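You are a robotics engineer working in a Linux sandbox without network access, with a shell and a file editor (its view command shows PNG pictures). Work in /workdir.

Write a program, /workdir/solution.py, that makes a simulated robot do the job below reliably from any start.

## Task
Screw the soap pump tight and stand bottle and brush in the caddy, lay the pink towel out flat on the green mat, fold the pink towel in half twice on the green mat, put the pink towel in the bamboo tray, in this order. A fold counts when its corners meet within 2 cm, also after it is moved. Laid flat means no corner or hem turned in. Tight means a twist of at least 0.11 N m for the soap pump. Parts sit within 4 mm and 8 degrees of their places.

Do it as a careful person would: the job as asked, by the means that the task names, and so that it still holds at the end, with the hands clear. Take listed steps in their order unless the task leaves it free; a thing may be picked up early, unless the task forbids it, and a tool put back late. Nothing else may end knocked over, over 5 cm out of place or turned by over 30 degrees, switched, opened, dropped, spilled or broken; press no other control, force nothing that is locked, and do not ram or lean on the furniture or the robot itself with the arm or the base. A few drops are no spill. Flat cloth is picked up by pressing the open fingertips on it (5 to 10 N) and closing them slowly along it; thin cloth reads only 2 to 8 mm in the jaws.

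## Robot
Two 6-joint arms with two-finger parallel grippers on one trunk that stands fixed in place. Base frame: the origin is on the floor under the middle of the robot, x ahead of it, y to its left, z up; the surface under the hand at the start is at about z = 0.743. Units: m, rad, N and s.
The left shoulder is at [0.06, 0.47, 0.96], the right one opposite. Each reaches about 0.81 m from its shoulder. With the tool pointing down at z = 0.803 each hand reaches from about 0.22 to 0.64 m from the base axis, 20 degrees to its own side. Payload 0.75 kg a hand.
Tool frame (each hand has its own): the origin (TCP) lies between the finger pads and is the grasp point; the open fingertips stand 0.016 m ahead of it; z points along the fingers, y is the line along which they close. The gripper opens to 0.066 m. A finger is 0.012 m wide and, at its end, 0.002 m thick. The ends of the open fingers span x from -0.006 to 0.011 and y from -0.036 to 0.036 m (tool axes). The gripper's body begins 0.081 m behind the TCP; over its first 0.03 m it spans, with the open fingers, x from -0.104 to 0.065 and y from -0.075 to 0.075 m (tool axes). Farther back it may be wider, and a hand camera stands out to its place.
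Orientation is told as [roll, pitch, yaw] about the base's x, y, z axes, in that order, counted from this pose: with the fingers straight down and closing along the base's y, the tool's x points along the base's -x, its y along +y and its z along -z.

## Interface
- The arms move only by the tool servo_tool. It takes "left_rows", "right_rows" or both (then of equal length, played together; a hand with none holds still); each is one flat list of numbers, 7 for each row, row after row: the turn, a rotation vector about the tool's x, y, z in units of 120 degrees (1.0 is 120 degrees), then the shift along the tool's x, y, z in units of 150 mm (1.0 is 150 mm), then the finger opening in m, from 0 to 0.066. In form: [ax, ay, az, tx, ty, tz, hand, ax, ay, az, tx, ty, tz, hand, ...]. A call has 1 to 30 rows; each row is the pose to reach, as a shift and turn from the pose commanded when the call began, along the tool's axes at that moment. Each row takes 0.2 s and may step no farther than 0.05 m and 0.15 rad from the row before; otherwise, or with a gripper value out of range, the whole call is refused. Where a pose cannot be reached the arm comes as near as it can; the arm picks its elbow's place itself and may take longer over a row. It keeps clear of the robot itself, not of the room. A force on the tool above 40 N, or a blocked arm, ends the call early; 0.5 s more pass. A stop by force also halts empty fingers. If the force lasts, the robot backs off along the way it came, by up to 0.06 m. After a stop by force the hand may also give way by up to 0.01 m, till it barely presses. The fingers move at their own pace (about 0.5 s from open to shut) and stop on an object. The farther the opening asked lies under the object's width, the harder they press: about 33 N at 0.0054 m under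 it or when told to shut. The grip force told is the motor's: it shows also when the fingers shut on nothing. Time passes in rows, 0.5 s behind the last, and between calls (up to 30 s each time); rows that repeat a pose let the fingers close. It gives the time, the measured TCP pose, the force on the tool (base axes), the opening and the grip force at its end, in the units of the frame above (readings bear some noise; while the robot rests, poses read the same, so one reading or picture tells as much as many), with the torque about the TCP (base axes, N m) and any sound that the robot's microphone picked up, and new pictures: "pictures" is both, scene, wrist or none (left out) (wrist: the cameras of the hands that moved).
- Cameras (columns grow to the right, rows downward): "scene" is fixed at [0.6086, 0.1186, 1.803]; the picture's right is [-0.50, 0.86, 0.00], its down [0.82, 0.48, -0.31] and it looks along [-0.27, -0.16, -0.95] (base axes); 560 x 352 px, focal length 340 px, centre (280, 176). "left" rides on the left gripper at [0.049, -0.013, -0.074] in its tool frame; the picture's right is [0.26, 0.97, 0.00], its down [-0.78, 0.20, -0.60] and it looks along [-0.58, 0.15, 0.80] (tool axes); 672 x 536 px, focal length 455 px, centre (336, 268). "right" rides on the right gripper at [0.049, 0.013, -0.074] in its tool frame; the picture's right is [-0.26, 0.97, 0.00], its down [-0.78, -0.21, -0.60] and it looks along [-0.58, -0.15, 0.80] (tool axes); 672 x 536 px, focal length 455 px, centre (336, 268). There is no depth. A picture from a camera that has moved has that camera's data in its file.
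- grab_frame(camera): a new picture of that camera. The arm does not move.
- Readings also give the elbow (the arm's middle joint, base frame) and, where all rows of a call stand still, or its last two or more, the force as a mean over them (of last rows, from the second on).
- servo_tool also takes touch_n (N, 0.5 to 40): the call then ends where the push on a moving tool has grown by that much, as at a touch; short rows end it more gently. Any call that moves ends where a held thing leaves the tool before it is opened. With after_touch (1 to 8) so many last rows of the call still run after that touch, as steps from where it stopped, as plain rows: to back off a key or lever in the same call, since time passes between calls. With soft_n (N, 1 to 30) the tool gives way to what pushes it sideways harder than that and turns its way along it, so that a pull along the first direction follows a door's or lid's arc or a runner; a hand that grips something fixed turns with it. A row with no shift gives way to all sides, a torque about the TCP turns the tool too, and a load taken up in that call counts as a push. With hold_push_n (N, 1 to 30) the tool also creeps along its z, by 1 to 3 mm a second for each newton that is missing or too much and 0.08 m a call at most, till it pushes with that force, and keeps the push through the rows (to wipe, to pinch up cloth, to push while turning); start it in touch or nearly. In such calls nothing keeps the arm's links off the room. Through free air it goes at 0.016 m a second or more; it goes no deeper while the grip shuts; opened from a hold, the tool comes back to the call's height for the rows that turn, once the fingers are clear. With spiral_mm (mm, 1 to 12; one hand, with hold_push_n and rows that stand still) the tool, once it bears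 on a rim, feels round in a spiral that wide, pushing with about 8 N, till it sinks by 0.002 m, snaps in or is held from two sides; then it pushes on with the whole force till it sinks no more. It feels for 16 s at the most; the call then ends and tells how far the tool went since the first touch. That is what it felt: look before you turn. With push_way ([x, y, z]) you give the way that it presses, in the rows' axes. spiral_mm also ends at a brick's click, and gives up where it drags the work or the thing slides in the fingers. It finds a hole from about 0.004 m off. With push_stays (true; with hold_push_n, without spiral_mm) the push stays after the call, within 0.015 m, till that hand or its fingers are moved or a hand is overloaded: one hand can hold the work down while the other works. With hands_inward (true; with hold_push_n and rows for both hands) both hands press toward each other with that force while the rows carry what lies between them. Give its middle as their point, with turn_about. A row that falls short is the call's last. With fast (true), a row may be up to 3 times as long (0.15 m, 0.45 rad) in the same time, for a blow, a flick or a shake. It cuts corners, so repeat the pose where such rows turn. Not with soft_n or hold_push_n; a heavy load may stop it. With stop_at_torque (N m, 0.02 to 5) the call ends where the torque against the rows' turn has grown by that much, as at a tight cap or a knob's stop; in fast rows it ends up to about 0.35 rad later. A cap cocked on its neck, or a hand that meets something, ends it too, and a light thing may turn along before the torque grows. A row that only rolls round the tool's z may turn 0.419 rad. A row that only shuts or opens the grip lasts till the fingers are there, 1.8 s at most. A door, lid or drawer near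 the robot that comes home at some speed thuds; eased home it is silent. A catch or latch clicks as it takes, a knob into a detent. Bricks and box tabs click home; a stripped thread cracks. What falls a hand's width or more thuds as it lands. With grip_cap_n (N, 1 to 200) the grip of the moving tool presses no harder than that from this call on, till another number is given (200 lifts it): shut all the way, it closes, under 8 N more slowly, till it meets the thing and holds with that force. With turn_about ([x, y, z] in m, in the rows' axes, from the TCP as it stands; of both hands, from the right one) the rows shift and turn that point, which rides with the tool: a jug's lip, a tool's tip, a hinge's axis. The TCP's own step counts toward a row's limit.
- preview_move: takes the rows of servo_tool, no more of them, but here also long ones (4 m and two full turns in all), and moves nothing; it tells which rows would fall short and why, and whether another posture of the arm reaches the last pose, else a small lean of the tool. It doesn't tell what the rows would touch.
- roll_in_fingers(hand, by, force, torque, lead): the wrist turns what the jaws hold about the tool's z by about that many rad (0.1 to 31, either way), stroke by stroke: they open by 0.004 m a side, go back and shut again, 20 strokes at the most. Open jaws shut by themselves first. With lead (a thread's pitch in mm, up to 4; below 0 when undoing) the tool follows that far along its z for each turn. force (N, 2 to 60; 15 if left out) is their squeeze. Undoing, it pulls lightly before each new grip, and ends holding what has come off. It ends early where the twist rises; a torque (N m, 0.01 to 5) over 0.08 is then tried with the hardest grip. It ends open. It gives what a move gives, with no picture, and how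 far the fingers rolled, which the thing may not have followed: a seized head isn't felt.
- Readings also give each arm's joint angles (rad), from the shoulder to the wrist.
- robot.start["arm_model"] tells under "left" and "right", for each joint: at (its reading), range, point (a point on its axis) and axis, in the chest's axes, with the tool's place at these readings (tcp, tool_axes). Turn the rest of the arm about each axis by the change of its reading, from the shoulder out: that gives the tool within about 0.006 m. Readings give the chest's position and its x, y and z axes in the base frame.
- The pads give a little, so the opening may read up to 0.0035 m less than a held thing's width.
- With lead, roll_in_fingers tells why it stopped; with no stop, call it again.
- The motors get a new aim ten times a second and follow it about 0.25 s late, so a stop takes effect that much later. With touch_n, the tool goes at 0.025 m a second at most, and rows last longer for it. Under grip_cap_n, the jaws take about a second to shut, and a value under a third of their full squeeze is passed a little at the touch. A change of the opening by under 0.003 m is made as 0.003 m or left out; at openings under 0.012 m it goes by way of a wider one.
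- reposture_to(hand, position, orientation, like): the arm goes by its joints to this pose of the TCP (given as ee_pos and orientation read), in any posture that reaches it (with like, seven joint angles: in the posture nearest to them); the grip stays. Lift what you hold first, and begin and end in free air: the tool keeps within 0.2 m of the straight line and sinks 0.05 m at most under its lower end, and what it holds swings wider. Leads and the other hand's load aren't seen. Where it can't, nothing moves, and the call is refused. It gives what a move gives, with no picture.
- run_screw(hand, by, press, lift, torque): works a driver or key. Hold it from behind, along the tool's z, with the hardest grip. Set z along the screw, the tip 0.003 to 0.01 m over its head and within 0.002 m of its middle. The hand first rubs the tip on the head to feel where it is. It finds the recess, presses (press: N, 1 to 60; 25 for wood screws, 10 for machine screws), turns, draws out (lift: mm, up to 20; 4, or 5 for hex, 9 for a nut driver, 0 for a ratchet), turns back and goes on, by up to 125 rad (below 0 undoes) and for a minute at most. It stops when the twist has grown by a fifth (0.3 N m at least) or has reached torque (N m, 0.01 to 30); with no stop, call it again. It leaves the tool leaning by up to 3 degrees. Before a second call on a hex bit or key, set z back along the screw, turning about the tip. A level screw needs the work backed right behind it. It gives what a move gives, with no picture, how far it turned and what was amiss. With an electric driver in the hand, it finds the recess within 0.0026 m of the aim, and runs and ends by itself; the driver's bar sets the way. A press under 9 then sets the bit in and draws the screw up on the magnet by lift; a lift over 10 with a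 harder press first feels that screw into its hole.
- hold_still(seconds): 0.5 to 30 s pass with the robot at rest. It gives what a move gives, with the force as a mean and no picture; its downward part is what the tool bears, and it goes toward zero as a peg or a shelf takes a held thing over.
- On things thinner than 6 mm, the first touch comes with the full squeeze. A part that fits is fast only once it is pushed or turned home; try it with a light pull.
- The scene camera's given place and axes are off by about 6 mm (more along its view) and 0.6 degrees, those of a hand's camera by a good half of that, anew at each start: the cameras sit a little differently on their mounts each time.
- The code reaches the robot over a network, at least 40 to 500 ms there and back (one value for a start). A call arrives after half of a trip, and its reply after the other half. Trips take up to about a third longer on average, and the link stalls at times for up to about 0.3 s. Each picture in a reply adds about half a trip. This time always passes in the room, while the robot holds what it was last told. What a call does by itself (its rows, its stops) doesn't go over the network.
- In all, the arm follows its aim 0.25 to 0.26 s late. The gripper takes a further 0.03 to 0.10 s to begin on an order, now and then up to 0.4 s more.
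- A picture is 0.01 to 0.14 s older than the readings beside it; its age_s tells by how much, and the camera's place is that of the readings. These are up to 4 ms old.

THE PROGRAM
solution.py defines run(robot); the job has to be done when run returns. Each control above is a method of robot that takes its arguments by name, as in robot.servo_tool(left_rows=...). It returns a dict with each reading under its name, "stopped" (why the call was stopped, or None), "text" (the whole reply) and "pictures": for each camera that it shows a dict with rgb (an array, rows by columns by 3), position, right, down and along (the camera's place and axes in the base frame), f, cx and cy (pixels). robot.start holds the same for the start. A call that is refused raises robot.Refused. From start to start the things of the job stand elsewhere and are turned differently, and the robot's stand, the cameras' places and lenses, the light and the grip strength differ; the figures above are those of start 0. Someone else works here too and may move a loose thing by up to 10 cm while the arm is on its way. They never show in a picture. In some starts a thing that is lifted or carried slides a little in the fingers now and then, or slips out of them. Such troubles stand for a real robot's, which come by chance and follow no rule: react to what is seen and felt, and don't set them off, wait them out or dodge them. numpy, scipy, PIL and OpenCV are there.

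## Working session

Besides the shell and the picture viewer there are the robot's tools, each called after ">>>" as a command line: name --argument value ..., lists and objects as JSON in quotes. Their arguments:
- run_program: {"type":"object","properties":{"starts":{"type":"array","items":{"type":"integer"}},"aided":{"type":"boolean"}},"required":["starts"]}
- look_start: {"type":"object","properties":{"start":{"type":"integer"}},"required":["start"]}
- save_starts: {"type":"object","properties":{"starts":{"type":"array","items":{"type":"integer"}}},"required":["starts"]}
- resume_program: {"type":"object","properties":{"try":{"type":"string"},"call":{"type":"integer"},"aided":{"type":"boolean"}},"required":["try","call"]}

Start 0 reads:
time_s: 0.0
left_ee_pos: [0.3222, 0.1462, 1.0166]
left_orientation: [0.009, 0.009, -0.002]
left_contact_force: [0.0, -0.3, 0.1]
left_ft_torque: [-0.05, -0.06, 0.02]
left_grip_width: 0.066
left_gripper_force: 0.1
left_joint angles: [0.89, 0.208, 0.0, 1.445, 0.002, 1.501, 0.887]
left_elbow: [0.1359, 0.377, 1.241]
right_ee_pos: [0.3346, -0.1169, 1.0522]
right_orientation: [-0.011, 0.009, 0.0]
right_contact_force: [0.6, -0.4, -0.3]
right_ft_torque: [-0.03, -0.01, -0.02]
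right_grip_width: 0.066
right_gripper_force: 0.1
right_joint angles: [0.909, 0.321, 0.0, 1.162, 0.002, 1.67, 0.909]
right_elbow: [0.153, -0.351, 1.2257]
chest position: [0.0001, -0.0, 0.9599]
chest axes: [[1.0, -0.0004, 0.0], [0.0004, 1.0, 0.0], [0.0, 0.0, 1.0]]
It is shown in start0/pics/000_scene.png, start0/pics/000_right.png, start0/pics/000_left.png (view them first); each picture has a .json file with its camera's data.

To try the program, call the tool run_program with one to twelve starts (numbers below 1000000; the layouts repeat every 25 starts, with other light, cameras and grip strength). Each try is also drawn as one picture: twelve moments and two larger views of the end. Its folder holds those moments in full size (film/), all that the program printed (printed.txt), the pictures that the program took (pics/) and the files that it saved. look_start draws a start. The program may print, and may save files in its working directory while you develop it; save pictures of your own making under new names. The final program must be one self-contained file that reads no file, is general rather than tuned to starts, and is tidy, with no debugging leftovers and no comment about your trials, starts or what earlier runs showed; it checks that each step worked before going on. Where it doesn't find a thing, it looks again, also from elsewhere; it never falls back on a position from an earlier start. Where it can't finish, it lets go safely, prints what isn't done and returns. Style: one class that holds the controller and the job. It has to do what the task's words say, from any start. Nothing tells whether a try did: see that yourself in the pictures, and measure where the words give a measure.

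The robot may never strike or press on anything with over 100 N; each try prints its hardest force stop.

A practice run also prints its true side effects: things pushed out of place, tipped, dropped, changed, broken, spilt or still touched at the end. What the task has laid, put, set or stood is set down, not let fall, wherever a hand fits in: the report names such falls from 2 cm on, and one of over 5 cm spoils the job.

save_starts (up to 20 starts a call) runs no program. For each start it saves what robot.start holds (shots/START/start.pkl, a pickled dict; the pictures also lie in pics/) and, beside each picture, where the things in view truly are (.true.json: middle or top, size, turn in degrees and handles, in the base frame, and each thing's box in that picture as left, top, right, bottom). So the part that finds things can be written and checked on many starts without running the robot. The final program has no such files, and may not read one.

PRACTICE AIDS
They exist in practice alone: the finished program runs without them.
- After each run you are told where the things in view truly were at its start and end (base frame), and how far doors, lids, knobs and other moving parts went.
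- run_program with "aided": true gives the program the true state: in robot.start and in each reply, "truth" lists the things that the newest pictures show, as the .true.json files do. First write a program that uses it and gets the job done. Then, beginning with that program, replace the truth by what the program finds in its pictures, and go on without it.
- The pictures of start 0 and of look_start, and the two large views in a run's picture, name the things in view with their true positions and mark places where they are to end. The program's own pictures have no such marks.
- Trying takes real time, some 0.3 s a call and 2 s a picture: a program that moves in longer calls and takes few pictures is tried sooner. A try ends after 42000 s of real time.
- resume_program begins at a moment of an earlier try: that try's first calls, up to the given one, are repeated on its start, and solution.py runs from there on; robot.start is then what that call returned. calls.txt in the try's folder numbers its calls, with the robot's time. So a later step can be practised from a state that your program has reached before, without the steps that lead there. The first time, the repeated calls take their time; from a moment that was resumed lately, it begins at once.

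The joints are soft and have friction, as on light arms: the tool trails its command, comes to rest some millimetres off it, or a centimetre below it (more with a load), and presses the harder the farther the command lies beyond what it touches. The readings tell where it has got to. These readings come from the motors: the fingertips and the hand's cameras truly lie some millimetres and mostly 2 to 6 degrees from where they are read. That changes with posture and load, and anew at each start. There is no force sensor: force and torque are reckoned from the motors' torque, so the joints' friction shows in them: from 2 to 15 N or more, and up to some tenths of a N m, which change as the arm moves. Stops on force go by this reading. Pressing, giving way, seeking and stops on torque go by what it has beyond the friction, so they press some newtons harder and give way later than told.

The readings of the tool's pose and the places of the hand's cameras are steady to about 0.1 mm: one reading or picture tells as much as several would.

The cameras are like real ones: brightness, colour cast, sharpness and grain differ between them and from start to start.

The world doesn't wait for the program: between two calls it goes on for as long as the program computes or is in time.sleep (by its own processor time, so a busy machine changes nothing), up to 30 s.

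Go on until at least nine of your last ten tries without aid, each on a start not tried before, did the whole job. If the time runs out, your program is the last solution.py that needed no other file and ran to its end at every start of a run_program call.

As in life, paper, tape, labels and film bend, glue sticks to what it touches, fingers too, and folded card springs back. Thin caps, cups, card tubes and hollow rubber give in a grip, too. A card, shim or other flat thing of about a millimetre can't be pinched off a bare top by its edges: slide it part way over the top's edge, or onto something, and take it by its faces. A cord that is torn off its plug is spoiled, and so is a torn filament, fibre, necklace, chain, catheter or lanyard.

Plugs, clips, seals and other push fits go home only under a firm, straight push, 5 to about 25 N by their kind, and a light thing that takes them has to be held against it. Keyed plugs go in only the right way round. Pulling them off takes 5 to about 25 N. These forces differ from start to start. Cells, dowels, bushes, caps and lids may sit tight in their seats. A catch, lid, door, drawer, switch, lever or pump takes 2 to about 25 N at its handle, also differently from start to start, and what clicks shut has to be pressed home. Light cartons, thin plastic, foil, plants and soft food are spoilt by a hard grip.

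```bash
cd /workdir; ls -laR . | head -50; cat start0/pics/*.json; nproc; free -g; python3 -c "import cv2, scipy, numpy; print(cv2.__version__, scipy.__version__, numpy.__version__)"; pip list 2>/dev/null | head -50
```

```text
.:
total 16
drwxr-xr-x  4 agent agent 4096 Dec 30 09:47 .
drwxr-xr-x 22 root  root  4096 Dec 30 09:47 ..
drwxr-xr-x  2 agent agent 4096 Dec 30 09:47 pics
drwxr-xr-x  3 agent agent 4096 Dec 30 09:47 start0

./pics:
total 8
drwxr-xr-x 2 agent agent 4096 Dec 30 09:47 .
drwxr-xr-x 4 agent agent 4096 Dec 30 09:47 ..

./start0:
total 12
drwxr-xr-x 3 agent agent 4096 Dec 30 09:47 .
drwxr-xr-x 4 agent agent 4096 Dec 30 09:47 ..
drwxr-xr-x 2 agent agent 4096 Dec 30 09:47 pics

./start0/pics:
total 1120
drwxr-xr-x 2 agent agent   4096 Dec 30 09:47 .
drwxr-xr-x 3 agent agent   4096 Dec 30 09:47 ..
-rw-r--r-- 1 agent agent    198 Jan  1  1970 000_left.json
-rw-r--r-- 1 agent agent 490901 Jan  1  1970 000_left.png
-rw-r--r-- 1 agent agent    197 Jan  1  1970 000_right.json
-rw-r--r-- 1 agent agent 338883 Jan  1  1970 000_right.png
-rw-r--r-- 1 agent agent    195 Jan  1  1970 000_scene.json
-rw-r--r-- 1 agent agent 294810 Jan  1  1970 000_scene.png
{"position": [0.2741, 0.1326, 1.0901], "right": [-0.2538, 0.9672, 0.0115], "down": [0.7817, 0.1981, 0.5914], "along": [0.5697, 0.1591, -0.8063], "f": 455.1, "cx": 336.0, "cy": 268.0, "age_s": 0.043}{"position": [0.287, -0.1038, 1.127], "right": [0.2568, 0.9664, -0.0117], "down": [0.7807, -0.2003, 0.592], "along": [0.5697, -0.1611, -0.8059], "f": 455.1, "cx": 336.0, "cy": 268.0, "age_s": 0.03}{"position": [0.6086, 0.1186, 1.803], "right": [-0.502, 0.8649, 0.0], "down": [0.821, 0.4766, -0.3143], "along": [-0.2719, -0.1578, -0.9493], "f": 339.5, "cx": 280.0, "cy": 176.0, "age_s": 0.043}2
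               total        used        free      shared  buff/cache   available
Mem:               3           0           3           0           0           3
Swap:              0           0           0
4.12.0 1.16.1 2.3.5
```

View /workdir/start0/pics/000_scene.png

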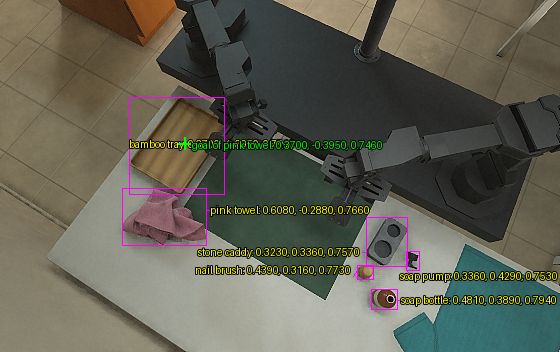

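View /workdir/start0/pics/000_right.png

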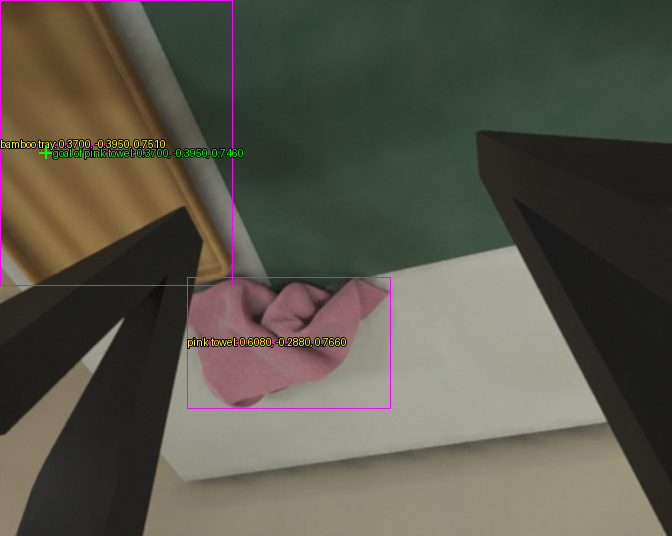

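View /workdir/start0/pics/000_left.png

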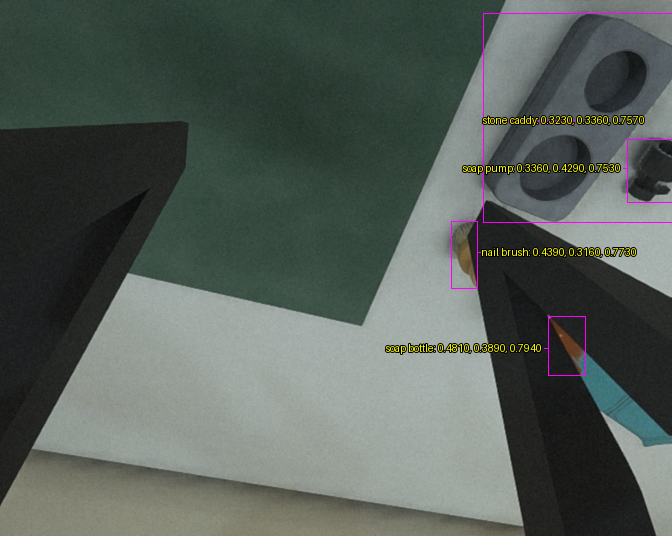

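>>> save_starts --starts '[0,1,2,3,4,5,6,7,8,9,10,11,12,13,14,15,16,17,18,19]'

```text
shots/0: start.pkl, pics/000_scene.true.json, pics/000_right.true.json, pics/000_left.true.json
shots/1: start.pkl, pics/000_scene.true.json, pics/000_right.true.json, pics/000_left.true.json
shots/2: start.pkl, pics/000_scene.true.json, pics/000_right.true.json, pics/000_left.true.json
shots/3: start.pkl, pics/000_scene.true.json, pics/000_right.true.json, pics/000_left.true.json
shots/4: start.pkl, pics/000_scene.true.json, pics/000_right.true.json, pics/000_left.true.json
shots/5: start.pkl, pics/000_scene.true.json, pics/000_right.true.json, pics/000_left.true.json
shots/6: start.pkl, pics/000_scene.true.json, pics/000_right.true.json, pics/000_left.true.json
shots/7: start.pkl, pics/000_scene.true.json, pics/000_right.true.json, pics/000_left.true.json
shots/8: start.pkl, pics/000_scene.true.json, pics/000_right.true.json, pics/000_left.true.json
shots/9: start.pkl, pics/000_scene.true.json, pics/000_right.true.json, pics/000_left.true.json
shots/10: start.pkl, pics/000_scene.true.json, pics/000_right.true.json, pics/000_left.true.json
shots/11: start.pkl, pics/000_scene.true.json, pics/000_right.true.json, pics/000_left.true.json
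shots/12: start.pkl, pics/000_scene.true.json, pics/000_right.true.json, pics/000_left.true.json
shots/13: start.pkl, pics/000_scene.true.json, pics/000_right.true.json, pics/000_left.true.json
shots/14: start.pkl, pics/000_scene.true.json, pics/000_right.true.json, pics/000_left.true.json
shots/15: start.pkl, pics/000_scene.true.json, pics/000_right.true.json, pics/000_left.true.json
shots/16: start.pkl, pics/000_scene.true.json, pics/000_right.true.json, pics/000_left.true.json
shots/17: start.pkl, pics/000_scene.true.json, pics/000_right.true.json, pics/000_left.true.json
shots/18: start.pkl, pics/000_scene.true.json, pics/000_right.true.json, pics/000_left.true.json
shots/19: start.pkl, pics/000_scene.true.json, pics/000_right.true.json, pics/000_left.true.json
```

>>> look_start --start 1

```text
time_s: 0.0
left_ee_pos: [0.3572, 0.2184, 1.062]
left_orientation: [0.007, 0.007, -0.002]
left_contact_force: [-0.7, 0.1, -0.1]
left_ft_torque: [0.02, 0.0, 0.0]
left_grip_width: 0.066
left_gripper_force: 0.0
left_joint angles: [0.703, 0.108, 0.0, 1.431, 0.0, 1.613, 0.7]
left_elbow: [0.1301, 0.4111, 1.2519]
right_ee_pos: [0.3263, -0.1365, 1.0031]
right_orientation: [-0.01, 0.007, 0.002]
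right_contact_force: [0.7, 0.5, 0.1]
right_ft_torque: [-0.01, 0.05, -0.03]
right_grip_width: 0.066
right_gripper_force: 0.0
right_joint angles: [0.897, 0.248, 0.0, 1.435, 0.0, 1.473, 0.894]
right_elbow: [0.142, -0.367, 1.2359]
chest position: [0.0001, 0.0, 0.96]
chest axes: [[1.0, -0.0004, 0.0], [0.0004, 1.0, 0.0], [0.0, 0.0, 1.0]]
pictures: runs/002_start1/pics/000_scene.png, runs/002_start1/pics/000_right.png, runs/002_start1/pics/000_left.png
```

```bash
cd /workdir; ls . runs runs/* shots/0 shots/0/pics; cat shots/0/pics/000_scene.true.json; python3 -c "
import pickle
s=pickle.load(open('shots/0/start.pkl','rb'))
for k,v in s.items():
    if k=='pictures':
        for c,p in v.items(): print(c,{a:(b if a!='rgb' else b.shape) for a,b in p.items()})
    else: print(k,':',v)
"
```

```text
.:
pics
runs
shots
start0

runs:
002_start1

runs/002_start1:
pics

shots/0:
pics
start.pkl

shots/0/pics:
000_left.json
000_left.png
000_left.true.json
000_right.json
000_right.png
000_right.true.json
000_scene.json
000_scene.png
000_scene.true.json
{"time_s": 0.0, "things": [{"name": "stone caddy", "centre": [0.323, 0.336, 0.757], "size": [0.068, 0.136, 0.034], "yaw": -95.0, "tilt": 0, "foot_top_z": [0.74, 0.774], "box": [366, 217, 407, 266]}, {"name": "soap bottle", "centre": [0.481, 0.389, 0.794], "size": [0.05, 0.05, 0.108], "yaw": 145.0, "tilt": 0, "foot_top_z": [0.74, 0.848], "box": [371, 289, 397, 309]}, {"name": "nail brush", "centre": [0.439, 0.316, 0.773], "size": [0.038, 0.038, 0.066], "yaw": -94.0, "tilt": 0, "foot_top_z": [0.74, 0.806], "box": [357, 265, 373, 279]}, {"name": "soap pump", "centre": [0.336, 0.429, 0.753], "size": [0.032, 0.043, 0.043], "yaw": 58.0, "tilt": 103, "foot_top_z": [0.728, 0.779], "box": [406, 251, 419, 270]}, {"name": "pink towel", "centre": [0.608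, -0.288, 0.766], "corners": [[0.54, -0.378, 0.748], [0.693, -0.38, 0.755], [0.59, -0.146, 0.743], [0.558, -0.174, 0.75]], "top_z": 0.813, "own_corners": [[0.627, -0.371, 0.743], [0.671, -0.278, 0.743], [0.59, -0.146, 0.743], [0.65, -0.344, 0.805]], "lies_open": 0.2, "box": [122, 188, 206, 245]}, {"name": "green mat", "top": [0.38, -0.005, 0.743], "size": [0.52, 0.37], "yaw": -90.0}, {"name": "towel tray", "top": [0.37, -0.395, 0.746], "size": [0.196, 0.276], "yaw": -90.0}, {"name": "bamboo tray", "centre": [0.37, -0.395, 0.751], "size": [0.21, 0.29, 0.022], "yaw": -90.0, "tilt": 0, "foot_top_z": [0.74, 0.762], "box": [129, 97, 224, 194]}]}stopped : None
text : time_s: 0.0
left_ee_pos: [0.3222, 0.1462, 1.0166]
left_orientation: [0.009, 0.009, -0.002]
left_contact_force: [0.0, -0.3, 0.1]
left_ft_torque: [-0.05, -0.06, 0.02]
left_grip_width: 0.066
left_gripper_force: 0.1
left_joint angles: [0.89, 0.208, 0.0, 1.445, 0.002, 1.501, 0.887]
left_elbow: [0.1359, 0.377, 1.241]
right_ee_pos: [0.3346, -0.1169, 1.0522]
right_orientation: [-0.011, 0.009, 0.0]
right_contact_force: [0.6, -0.4, -0.3]
right_ft_torque: [-0.03, -0.01, -0.02]
right_grip_width: 0.066
right_gripper_force: 0.1
right_joint angles: [0.909, 0.321, 0.0, 1.162, 0.002, 1.67, 0.909]
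right_elbow: [0.153, -0.351, 1.2257]
chest position: [0.0001, -0.0, 0.9599]
chest axes: [[1.0, -0.0004, 0.0], [0.0004, 1.0, 0.0], [0.0, 0.0, 1.0]]
time_s : 0.0
left_ee_pos : [0.3222, 0.1462, 1.0166]
left_orientation : [0.009, 0.009, -0.002]
left_contact_force : [0.0, -0.3, 0.1]
left_ft_torque : [-0.05, -0.06, 0.02]
left_grip_width : 0.066
left_gripper_force : 0.1
left_joint angles : [0.89, 0.208, 0.0, 1.445, 0.002, 1.501, 0.887]
left_elbow : [0.1359, 0.377, 1.241]
right_ee_pos : [0.3346, -0.1169, 1.0522]
right_orientation : [-0.011, 0.009, 0.0]
right_contact_force : [0.6, -0.4, -0.3]
right_ft_torque : [-0.03, -0.01, -0.02]
right_grip_width : 0.066
right_gripper_force : 0.1
right_joint angles : [0.909, 0.321, 0.0, 1.162, 0.002, 1.67, 0.909]
right_elbow : [0.153, -0.351, 1.2257]
chest position : [0.0001, -0.0, 0.9599]
chest axes : [[1.0, -0.0004, 0.0], [0.0004, 1.0, 0.0], [0.0, 0.0, 1.0]]
scene {'position': array([0.6086, 0.1186, 1.803 ]), 'right': array([-0.502 ,  0.8649,  0.    ]), 'down': array([ 0.821 ,  0.4766, -0.3143]), 'along': array([-0.2719, -0.1578, -0.9493]), 'f': 339.5, 'cx': 280.0, 'cy': 176.0, 'age_s': 0.043, 'rgb': (352, 560, 3)}
right {'position': array([ 0.287 , -0.1038,  1.127 ]), 'right': array([ 0.2568,  0.9664, -0.0117]), 'down': array([ 0.7807, -0.2003,  0.592 ]), 'along': array([ 0.5697, -0.1611, -0.8059]), 'f': 455.1, 'cx': 336.0, 'cy': 268.0, 'age_s': 0.03, 'rgb': (536, 672, 3)}
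left {'position': array([0.2741, 0.1326, 1.0901]), 'right': array([-0.2538,  0.9672,  0.0115]), 'down': array([0.7817, 0.1981, 0.5914]), 'along': array([ 0.5697,  0.1591, -0.8063]), 'f': 455.1, 'cx': 336.0, 'cy': 268.0, 'age_s': 0.043, 'rgb': (536, 672, 3)}
arm_model : {'left': {'at': [0.88925, 0.20787, 0.0, 1.44583, 0.00175, 1.50116, 0.88663], 'range': [[-3.05433, 3.05433], [-1.81514, 1.22173], [0.0, 0.0], [0.03491, 3.10669], [-3.05433, 3.05433], [-1.8326, 2.19911], [-3.05433, 3.05433]], 'point': [[0.06, 0.47, -0.048], [0.06, 0.47, 0.0], [0.06, 0.47, 0.0], [0.1357, 0.3767, 0.2813], [0.2613, 0.2219, 0.2647], [0.3241, 0.1445, 0.2564], [0.323, 0.1455, 0.1517]], 'axis': [[0.0, 0.0, -1.0], [0.7766, 0.63, 0.0], [0.0, 0.0, 0.0], [0.7766, 0.63, 0.0], [-0.6278, 0.7739, 0.0829], [0.7765, 0.6301, -0.0018], [0.0098, -0.0093, 0.9999]], 'slides': [False, False, False, False, False, False, False], 'tcp': [0.3222, 0.1463, 0.0567], 'tool_axes': [[-1.0, 0.0017, 0.009], [0.0018, 1.0, 0.0093], [-0.009, 0.0093, -0.9999]]}, 'right': {'at': [0.90967, 0.32097, 0.0, 1.16309, 0.00105, 1.67098, 0.90949], 'range': [[-3.05433, 3.05433], [-1.81514, 1.22173], [0.0, 0.0], [0.03491, 3.10669], [-3.05433, 3.05433], [-1.8326, 2.19911], [-3.05433, 3.05433]], 'point': [[0.06, -0.47, -0.0481], [0.06, -0.47, 0.0], [0.06, -0.47, 0.0], [0.1528, -0.3507, 0.2659], [0.2751, -0.1934, 0.2832], [0.3363, -0.1148, 0.2919], [0.3353, -0.1158, 0.1872]], 'axis': [[0.0, 0.0, 1.0], [-0.7893, 0.614, 0.0], [0.0, 0.0, 0.0], [-0.7893, 0.614, 0.0], [0.6117, 0.7864, 0.0867], [-0.7894, 0.6139, 0.0011], [-0.0091, -0.0099, -0.9999]], 'slides': [False, False, False, False, False, False, False], 'tcp': [0.3346, -0.1168, 0.0922], 'tool_axes': [[-1.0, 0.0004, 0.0083], [0.0003, 1.0, -0.0099], [-0.0083, -0.0099, -0.9999]]}}
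```

>>> save_starts --starts '[20,21,22,23,24]'

```text
shots/20: start.pkl, pics/000_scene.true.json, pics/000_right.true.json, pics/000_left.true.json
shots/21: start.pkl, pics/000_scene.true.json, pics/000_right.true.json, pics/000_left.true.json
shots/22: start.pkl, pics/000_scene.true.json, pics/000_right.true.json, pics/000_left.true.json
shots/23: start.pkl, pics/000_scene.true.json, pics/000_right.true.json, pics/000_left.true.json
shots/24: start.pkl, pics/000_scene.true.json, pics/000_right.true.json, pics/000_left.true.json
```

```bash
cd /workdir; mkdir -p dev; cat > dev/mont.py <<'E'
import sys, cv2, numpy as np
def mont(files, out, cols, scale=1.0, crop=None):
    ims=[]
    for f in files:
        im=cv2.imread(f) if isinstance(f,str) else f
        if crop: im=im[crop[1]:crop[3],crop[0]:crop[2]]
        im=cv2.resize(im,None,fx=scale,fy=scale,interpolation=cv2.INTER_CUBIC if scale>1 else cv2.INTER_AREA)
        if isinstance(f,str): cv2.putText(im,'/'.join(f.split('/')[-3:]).replace('/pics','')[-34:],(3,12),0,0.4,(0,255,255),1)
        ims.append(im)
    h=max(i.shape[0] for i in ims); w=max(i.shape[1] for i in ims)
    rows=(len(ims)+cols-1)//cols
    M=np.zeros((rows*h,cols*w,3),np.uint8)
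    for k,i in enumerate(ims):
        M[k//cols*h:k//cols*h+i.shape[0],k%cols*w:k%cols*w+i.shape[1]]=i
    cv2.imwrite(out,M)
if __name__=='__main__':
    mont(sys.argv[4:],sys.argv[1],int(sys.argv[2]),float(sys.argv[3]))
E
python3 dev/mont.py dev/m1.png 3 1 shots/{0..11}/pics/000_scene.png; python3 dev/mont.py dev/m2.png 3 1 shots/{12..24}/pics/000_scene.png
python3 - <<'E'
import json
for s in range(25):
    t=json.load(open(f'shots/{s}/pics/000_scene.true.json'))['things']
    c=json.load(open(f'shots/{s}/pics/000_scene.json'))
    print(s,'cam',c['position'],c['f'])
    for x in t:
        if x['name']=='pink towel': print('   towel',x['centre'],x['top_z'],x['lies_open'])
        else: print('  ',x['name'],x.get('centre',x.get('top')),x['size'],x['yaw'],x.get('tilt'))
E
```

```text
0 cam [0.6086, 0.1186, 1.803] 339.5
   stone caddy [0.323, 0.336, 0.757] [0.068, 0.136, 0.034] -95.0 0
   soap bottle [0.481, 0.389, 0.794] [0.05, 0.05, 0.108] 145.0 0
   nail brush [0.439, 0.316, 0.773] [0.038, 0.038, 0.066] -94.0 0
   soap pump [0.336, 0.429, 0.753] [0.032, 0.043, 0.043] 58.0 103
   towel [0.608, -0.288, 0.766] 0.813 0.2
   green mat [0.38, -0.005, 0.743] [0.52, 0.37] -90.0 None
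   towel tray [0.37, -0.395, 0.746] [0.196, 0.276] -90.0 None
   bamboo tray [0.37, -0.395, 0.751] [0.21, 0.29, 0.022] -90.0 0
1 cam [0.63, 0.1489, 1.8104] 322.0
   stone caddy [0.296, 0.326, 0.757] [0.068, 0.136, 0.034] -91.0 0
   soap bottle [0.643, 0.304, 0.794] [0.05, 0.05, 0.108] 84.0 0
   nail brush [0.384, 0.435, 0.773] [0.038, 0.038, 0.066] -124.0 0
   soap pump [0.527, 0.312, 0.753] [0.032, 0.043, 0.043] -164.0 103
   towel [0.669, -0.269, 0.766] 0.813 0.2
   green mat [0.38, -0.005, 0.743] [0.52, 0.37] -90.0 None
   towel tray [0.37, -0.395, 0.746] [0.196, 0.276] -90.0 None
   bamboo tray [0.37, -0.395, 0.751] [0.21, 0.29, 0.022] -90.0 0
2 cam [0.433, 0.2088, 1.8112] 314.5
   stone caddy [0.318, 0.327, 0.757] [0.068, 0.136, 0.034] -92.0 0
   soap bottle [0.471, 0.311, 0.794] [0.05, 0.05, 0.108] -99.0 0
   nail brush [0.373, 0.416, 0.773] [0.038, 0.038, 0.066] 129.0 0
   soap pump [0.564, 0.314, 0.753] [0.032, 0.043, 0.043] -39.0 103
   towel [0.623, -0.268, 0.765] 0.81 0.21
   green mat [0.38, -0.005, 0.743] [0.52, 0.37] -90.0 None
   towel tray [0.37, -0.395, 0.746] [0.196, 0.276] -90.0 None
   bamboo tray [0.37, -0.395, 0.751] [0.21, 0.29, 0.022] -90.0 0
3 cam [0.6073, -0.0254, 1.8588] 469.4
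   stone caddy [0.351, 0.332, 0.757] [0.068, 0.136, 0.034] -110.0 0
   soap bottle [0.636, 0.335, 0.794] [0.05, 0.05, 0.108] -66.0 0
   nail brush [0.465, 0.317, 0.773] [0.038, 0.038, 0.066] 95.0 0
   soap pump [0.538, 0.422, 0.753] [0.032, 0.043, 0.043] -82.0 103
   towel [0.644, -0.282, 0.765] 0.806 0.21
   green mat [0.43, -0.005, 0.743] [0.52, 0.37] -90.0 None
   towel tray [0.42, -0.395, 0.746] [0.196, 0.276] -90.0 None
   bamboo tray [0.42, -0.395, 0.751] [0.21, 0.29, 0.022] -90.0 0
4 cam [0.387, -0.0724, 1.9792] 290.3
   stone caddy [0.452, 0.424, 0.757] [0.068, 0.136, 0.034] -177.0 0
   soap bottle [0.387, 0.31, 0.794] [0.05, 0.05, 0.108] -93.0 0
   nail brush [0.651, 0.266, 0.773] [0.038, 0.038, 0.066] -64.0 0
   soap pump [0.63, 0.415, 0.753] [0.032, 0.043, 0.043] -33.0 103
   towel [0.634, -0.274, 0.769] 0.829 0.18
   green mat [0.43, -0.005, 0.743] [0.52, 0.37] -90.0 None
   towel tray [0.42, -0.395, 0.746] [0.196, 0.276] -90.0 NoneTraceback (most recent call last):
  File "<stdin>", line 8, in <module>
KeyError: 'size'
```

View /workdir/dev/m1.png

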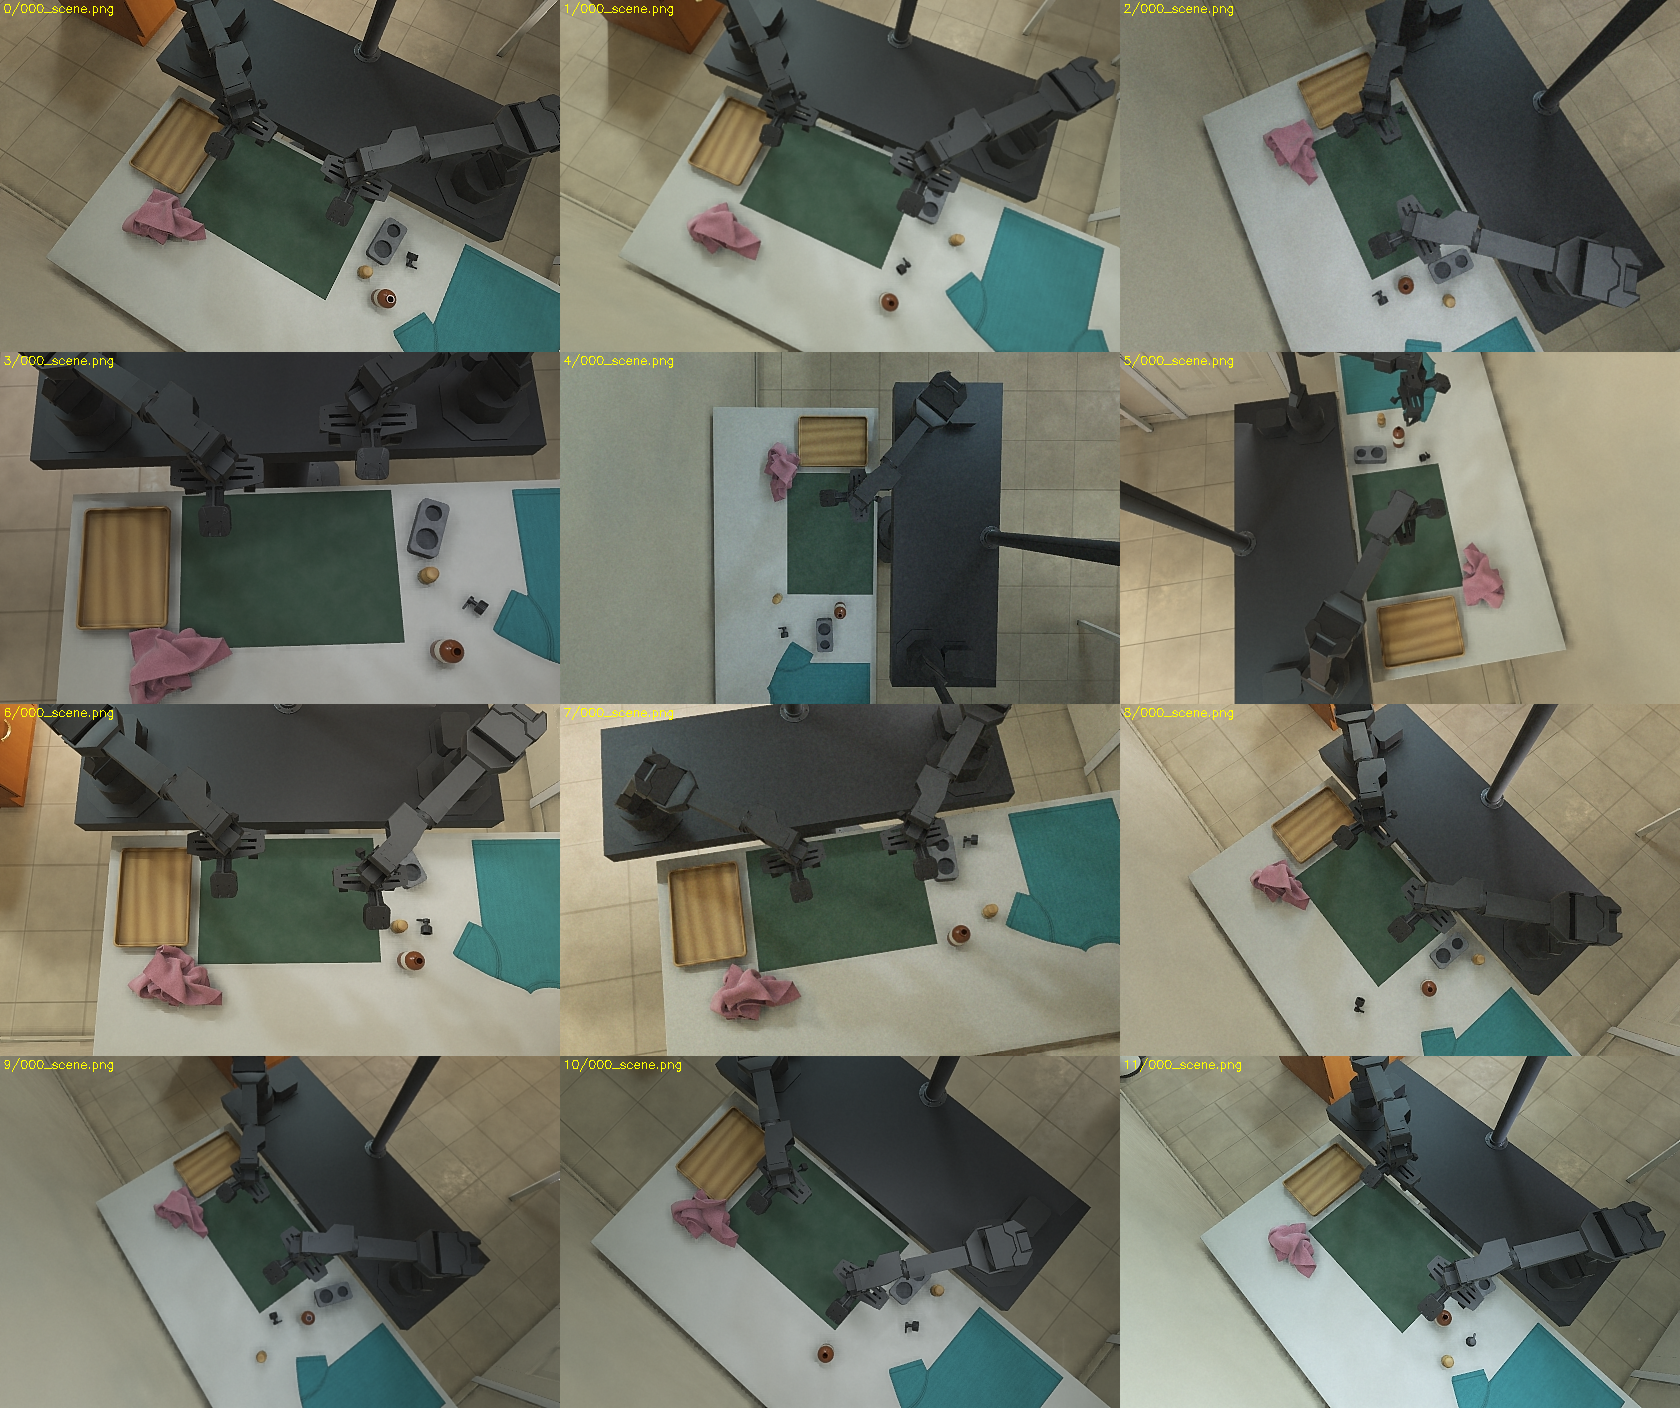

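```bash
cd /workdir; python3 - <<'E'
import json,pickle
for s in range(25):
    t=json.load(open(f'shots/{s}/pics/000_scene.true.json'))['things']
    c=json.load(open(f'shots/{s}/pics/000_scene.json'))
    st=pickle.load(open(f'shots/{s}/start.pkl','rb'))
    print(s,'cam',c['position'],c['f'],'L',st['left_ee_pos'],'R',st['right_ee_pos'], st['chest position'])
    o=''
    for x in t:
        n=x['name']
        if n=='pink towel': o+=f" towel {x['centre'][:2]} {x['lies_open']}"
        elif n=='towel tray': pass
        elif n in('green mat','bamboo tray'): o+=f" {n[-4:]} {x.get('centre',x.get('top'))} {x['yaw']}"
        elif 'size' in x: o+=f" {n[-6:]} {x['centre']} {x['yaw']}" + (f" t{x['tilt']}" if 'pump' in n else '')
        else: o+=' '+n
    print('    ',o)
E
python3 -c "
import json
print([x for x in json.load(open('/workdir/shots/4/pics/000_scene.true.json'))['things'] if 'size' not in x])"
```

```text
0 cam [0.6086, 0.1186, 1.803] 339.5 L [0.3222, 0.1462, 1.0166] R [0.3346, -0.1169, 1.0522] [0.0001, -0.0, 0.9599]
       caddy [0.323, 0.336, 0.757] -95.0 bottle [0.481, 0.389, 0.794] 145.0  brush [0.439, 0.316, 0.773] -94.0 p pump [0.336, 0.429, 0.753] 58.0 t103 towel [0.608, -0.288] 0.2  mat [0.38, -0.005, 0.743] -90.0 tray [0.37, -0.395, 0.751] -90.0
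1 cam [0.63, 0.1489, 1.8104] 322.0 L [0.3572, 0.2184, 1.062] R [0.3263, -0.1365, 1.0031] [0.0001, 0.0, 0.96]
       caddy [0.296, 0.326, 0.757] -91.0 bottle [0.643, 0.304, 0.794] 84.0  brush [0.384, 0.435, 0.773] -124.0 p pump [0.527, 0.312, 0.753] -164.0 t103 towel [0.669, -0.269] 0.2  mat [0.38, -0.005, 0.743] -90.0 tray [0.37, -0.395, 0.751] -90.0
2 cam [0.433, 0.2088, 1.8112] 314.5 L [0.3756, 0.1847, 1.0132] R [0.34, -0.0996, 1.0176] [-0.0001, -0.0001, 0.9599]
       caddy [0.318, 0.327, 0.757] -92.0 bottle [0.471, 0.311, 0.794] -99.0  brush [0.373, 0.416, 0.773] 129.0 p pump [0.564, 0.314, 0.753] -39.0 t103 towel [0.623, -0.268] 0.21  mat [0.38, -0.005, 0.743] -90.0 tray [0.37, -0.395, 0.751] -90.0
3 cam [0.6073, -0.0254, 1.8588] 469.4 L [0.2637, 0.1206, 1.0857] R [0.3327, -0.1221, 1.0476] [0.0001, -0.0001, 0.9599]
       caddy [0.351, 0.332, 0.757] -110.0 bottle [0.636, 0.335, 0.794] -66.0  brush [0.465, 0.317, 0.773] 95.0 p pump [0.538, 0.422, 0.753] -82.0 t103 towel [0.644, -0.282] 0.21  mat [0.43, -0.005, 0.743] -90.0 tray [0.42, -0.395, 0.751] -90.0
4 cam [0.387, -0.0724, 1.9792] 290.3 L [0.3018, 0.7417, 1.0364] R [0.3258, -0.1383, 1.0571] [-0.0, -0.0, 0.9602]
       caddy [0.452, 0.424, 0.757] -177.0 bottle [0.387, 0.31, 0.794] -93.0  brush [0.651, 0.266, 0.773] -64.0 p pump [0.63, 0.415, 0.753] -33.0 t103 towel [0.634, -0.274] 0.18  mat [0.43, -0.005, 0.743] -90.0 teal t-shirt tray [0.42, -0.395, 0.751] -90.0
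5 cam [0.3115, -0.2989, 1.8206] 281.2 L [0.43, 0.2854, 1.0409] R [0.3466, -0.072, 1.0265] [-0.0001, 0.0, 0.9598]
       caddy [0.284, 0.33, 0.757] -97.0 bottle [0.413, 0.376, 0.794] -164.0  brush [0.353, 0.48, 0.773] -92.0 p pump [0.51, 0.29, 0.753] 64.0 t103 towel [0.632, -0.25] 0.2  mat [0.38, -0.005, 0.743] -90.0 tray [0.37, -0.395, 0.751] -90.0
6 cam [0.5507, -0.0361, 1.8153] 373.2 L [0.3882, 0.1563, 0.9842] R [0.3272, -0.1354, 1.0356] [-0.0, 0.0, 0.9601]
       caddy [0.283, 0.34, 0.757] -65.0 bottle [0.561, 0.325, 0.794] -143.0  brush [0.466, 0.305, 0.773] 9.0 p pump [0.465, 0.382, 0.753] -140.0 t103 towel [0.605, -0.322] 0.2  mat [0.38, -0.005, 0.743] -90.0 tray [0.37, -0.395, 0.751] -90.0
7 cam [0.7175, 0.0161, 2.1451] 483.6 L [0.3545, 0.2226, 1.0264] R [0.3498, -0.0526, 0.9857] [0.0001, -0.0001, 0.9599]
       caddy [0.318, 0.373, 0.757] -94.0 bottle [0.557, 0.359, 0.794] -137.0  brush [0.5, 0.467, 0.773] -123.0 p pump [0.278, 0.465, 0.753] -59.0 t103 towel [0.621, -0.244] 0.19  mat [0.38, 0.045, 0.743] -90.0 tray [0.37, -0.345, 0.751] -90.0
8 cam [0.4476, 0.232, 1.8513] 296.4 L [0.3084, 0.1748, 1.0628] R [0.2806, -0.0725, 1.0744] [-0.0001, -0.0001, 0.96]
       caddy [0.291, 0.32, 0.757] -91.0 bottle [0.432, 0.364, 0.794] 60.0  brush [0.235, 0.408, 0.773] -165.0 p pump [0.649, 0.261, 0.753] 78.0 t103 towel [0.618, -0.275] 0.18  mat [0.38, -0.005, 0.743] -90.0
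9 cam [0.4914, 0.3002, 1.8323] 275.0 L [0.3593, 0.2146, 1.0667] R [0.3445, -0.0788, 0.9852] [-0.0, 0.0002, 0.9598]
       caddy [0.294, 0.362, 0.757] -110.0 bottle [0.428, 0.371, 0.794] -100.0  brush [0.642, 0.382, 0.773] -155.0 p pump [0.524, 0.304, 0.753] 122.0 t103 towel [0.593, -0.274] 0.21  mat [0.38, -0.005, 0.743] -90.0 tray [0.37, -0.395, 0.751] -90.0
10 cam [0.4707, 0.2105, 2.187] 444.5 L [0.4113, 0.2202, 0.9876] R [0.3421, -0.0907, 1.0329] [-0.0002, 0.0001, 0.96]
       caddy [0.296, 0.337, 0.757] -92.0 bottle [0.631, 0.277, 0.794] -26.0  brush [0.258, 0.416, 0.773] -39.0 p pump [0.398, 0.43, 0.753] -7.0 t103 towel [0.569, -0.306] 0.19  mat [0.38, -0.005, 0.743] -90.0 tray [0.37, -0.395, 0.751] -90.0
11 cam [0.5881, 0.2689, 1.7731] 285.8 L [0.3953, 0.2637, 0.9941] R [0.2831, -0.0618, 1.0383] [-0.0002, -0.0002, 0.96]
       caddy [0.281, 0.33, 0.757] -104.0 bottle [0.437, 0.315, 0.794] 53.0  brush [0.52, 0.417, 0.773] 18.0 p pump [0.413, 0.43, 0.761] -62.0 t0 towel [0.642, -0.252] 0.19  mat [0.38, -0.005, 0.743] -90.0
12 cam [0.4788, 0.2881, 1.8011] 310.0 L [0.366, 0.2018, 1.0167] R [0.3458, -0.0743, 1.0158] [-0.0001, 0.0, 0.9599]
       caddy [0.285, 0.321, 0.757] -86.0 bottle [0.639, 0.296, 0.794] -24.0  brush [0.465, 0.352, 0.773] -86.0 p pump [0.283, 0.43, 0.753] 84.0 t103 towel [0.681, -0.224] 0.19  mat [0.38, -0.005, 0.743] -90.0 tray [0.37, -0.395, 0.751] -90.0
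13 cam [0.3958, 0.219, 1.8427] 291.0 L [0.3603, 0.2127, 1.0516] R [0.2832, -0.0615, 1.0537] [0.0, 0.0001, 0.9601]
       caddy [0.299, 0.344, 0.757] -98.0 bottle [0.508, 0.331, 0.794] -138.0  brush [0.358, 0.471, 0.773] -120.0 p pump [0.426, 0.366, 0.753] -118.0 t103 towel [0.607, -0.299] 0.19  mat [0.38, -0.005, 0.743] -90.0
14 cam [0.4685, 0.2574, 2.2121] 403.5 L [0.3769, 0.2498, 1.0599] R [0.2867, -0.0411, 1.0498] [-0.0001, -0.0001, 0.9599]
       caddy [0.34, 0.373, 0.757] -91.0 bottle [0.708, 0.299, 0.794] -145.0  brush [0.279, 0.478, 0.773] -62.0 p pump [0.469, 0.407, 0.753] -52.0 t103 towel [0.629, -0.246] 0.18  mat [0.43, 0.045, 0.743] -90.0
15 cam [0.7329, 0.1109, 2.1216] 483.6 L [0.3229, 0.1463, 1.0576] R [0.3362, -0.1099, 1.0317] [0.0, -0.0001, 0.96]
       caddy [0.314, 0.31, 0.757] -91.0 bottle [0.529, 0.332, 0.794] -32.0  brush [0.412, 0.398, 0.773] -82.0 p pump [0.426, 0.317, 0.753] 54.0 t103 towel [0.634, -0.312] 0.19  mat [0.38, -0.005, 0.743] -90.0 tray [0.37, -0.395, 0.751] -90.0
16 cam [0.5706, 0.2636, 2.154] 411.7 L [0.3718, 0.1914, 0.9853] R [0.3709, -0.193, 1.0037] [0.0002, 0.0001, 0.96]
       caddy [0.307, 0.307, 0.757] 81.0 bottle [0.473, 0.308, 0.794] -139.0  brush [0.44, 0.415, 0.773] 90.0 p pump [0.333, 0.4, 0.753] -29.0 t103 towel [0.633, -0.321] 0.19  mat [0.38, -0.005, 0.743] -90.0 tray [0.37, -0.395, 0.751] -90.0
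17 cam [0.4999, 0.4274, 2.1412] 425.3 L [0.3748, 0.2509, 1.0336] R [0.3471, -0.069, 1.0049] [0.0001, -0.0, 0.9601]
       caddy [0.285, 0.326, 0.757] -92.0 bottle [0.431, 0.406, 0.794] 30.0  brush [0.274, 0.441, 0.773] 152.0 p pump [0.542, 0.303, 0.753] 37.0 t103 towel [0.683, -0.228] 0.2  mat [0.38, -0.005, 0.743] -90.0 tray [0.37, -0.395, 0.751] -90.0
18 cam [0.4117, 0.1317, 1.8449] 314.4 L [0.3146, 0.162, 1.0595] R [0.3412, -0.0949, 1.0402] [0.0, -0.0, 0.9601]
       caddy [0.345, 0.356, 0.757] -90.0 bottle [0.676, 0.25, 0.794] 120.0  brush [0.332, 0.453, 0.773] -26.0 p pump [0.519, 0.427, 0.753] -47.0 t103 towel [0.667, -0.233] 0.18  mat [0.43, 0.045, 0.743] -90.0 tray [0.42, -0.345, 0.751] -90.0
19 cam [0.7613, 0.2222, 1.9126] 373.4 L [0.2918, 0.7519, 1.0679] R [0.344, -0.0834, 1.0113] [0.0, 0.0002, 0.9598]
       caddy [0.343, 0.373, 0.757] -104.0 bottle [0.567, 0.356, 0.794] 103.0  brush [0.478, 0.4, 0.773] -144.0 p pump [0.664, 0.331, 0.753] 89.0 t103 towel [0.655, -0.254] 0.18  mat [0.43, 0.045, 0.743] -90.0 teal t-shirt tray [0.42, -0.345, 0.751] -90.0
20 cam [0.569, 0.0365, 1.7966] 391.9 L [0.3269, 0.1365, 1.0479] R [0.3279, -0.1346, 1.0513] [0.0, -0.0001, 0.9599]
       caddy [0.278, 0.308, 0.757] -91.0 bottle [0.511, 0.362, 0.794] 86.0  brush [0.461, 0.289, 0.773] 165.0 p pump [0.405, 0.4, 0.753] -11.0 t103 towel [0.57, -0.314] 0.19  mat [0.38, -0.005, 0.743] -90.0 tray [0.37, -0.395, 0.751] -90.0
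21 cam [0.3834, 0.2644, 1.7981] 294.9 L [0.3527, 0.225, 1.0065] R [0.2758, -0.0905, 1.069] [0.0, -0.0001, 0.96]
       caddy [0.3, 0.315, 0.757] -90.0 bottle [0.506, 0.377, 0.794] -5.0  brush [0.311, 0.402, 0.773] 138.0 p pump [0.431, 0.367, 0.753] -26.0 t103 towel [0.601, -0.303] 0.19  mat [0.38, -0.005, 0.743] -90.0
22 cam [0.445, 0.1975, 1.8634] 256.6 L [0.3482, 0.232, 1.0338] R [0.35, -0.0508, 0.9597] [0.0, -0.0001, 0.96]
       caddy [0.329, 0.428, 0.757] -113.0 bottle [0.46, 0.36, 0.794] -74.0  brush [0.576, 0.469, 0.773] 123.0 p pump [0.565, 0.376, 0.753] 47.0 t103 towel [0.564, -0.245] 0.2  mat [0.38, 0.045, 0.743] -90.0 tray [0.37, -0.345, 0.751] -90.0
23 cam [0.7132, 0.1259, 1.7744] 335.9 L [0.3221, 0.1479, 1.0063] R [0.3293, -0.1292, 1.0187] [-0.0001, 0.0001, 0.9601]
       caddy [0.286, 0.34, 0.757] -96.0 bottle [0.619, 0.305, 0.794] 113.0  brush [0.402, 0.315, 0.773] -81.0 p pump [0.335, 0.436, 0.753] 169.0 t103 towel [0.663, -0.271] 0.19  mat [0.38, -0.005, 0.743] -90.0 tray [0.37, -0.395, 0.751] -90.0
24 cam [0.5814, 0.2507, 2.1817] 413.5 L [0.3669, 0.2008, 0.9879] R [0.3791, -0.1769, 0.981] [-0.0, 0.0001, 0.9601]
       caddy [0.308, 0.333, 0.757] -87.0 bottle [0.494, 0.311, 0.794] 67.0  brush [0.317, 0.457, 0.773] -175.0 p pump [0.513, 0.395, 0.753] -130.0 t103 towel [0.578, -0.33] 0.21  mat [0.38, -0.005, 0.743] -90.0 tray [0.37, -0.395, 0.751] -90.0
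[{'name': 'pink towel', 'centre': [0.634, -0.274, 0.769], 'corners': [[0.654, -0.39, 0.75], [0.667, -0.14, 0.743], [0.621, -0.157, 0.755], [0.555, -0.318, 0.776]], 'top_z': 0.829, 'own_corners': [[0.618, -0.348, 0.742], [0.701, -0.291, 0.743], [0.667, -0.14, 0.743], [0.673, -0.276, 0.807]], 'lies_open': 0.18, 'box': [204, 90, 240, 150]}, {'name': 'teal t-shirt', 'centre': [0.487, 0.72, 0.742], 'corners': [[0.255, 0.553, 0.742], [0.601, 0.467, 0.743], [0.601, 0.972, 0.743], [0.255, 0.886, 0.742]], 'top_z': 0.748, 'own_corners': [[0.255, 0.553, 0.742], [0.255, 0.886, 0.742], [0.601, 0.972, 0.743], [0.601, 0.467, 0.743]], 'lies_open': 1.0, 'neck': [0.689, 0.72, 0.742], 'box': [207, 290, 310, 352]}]
```

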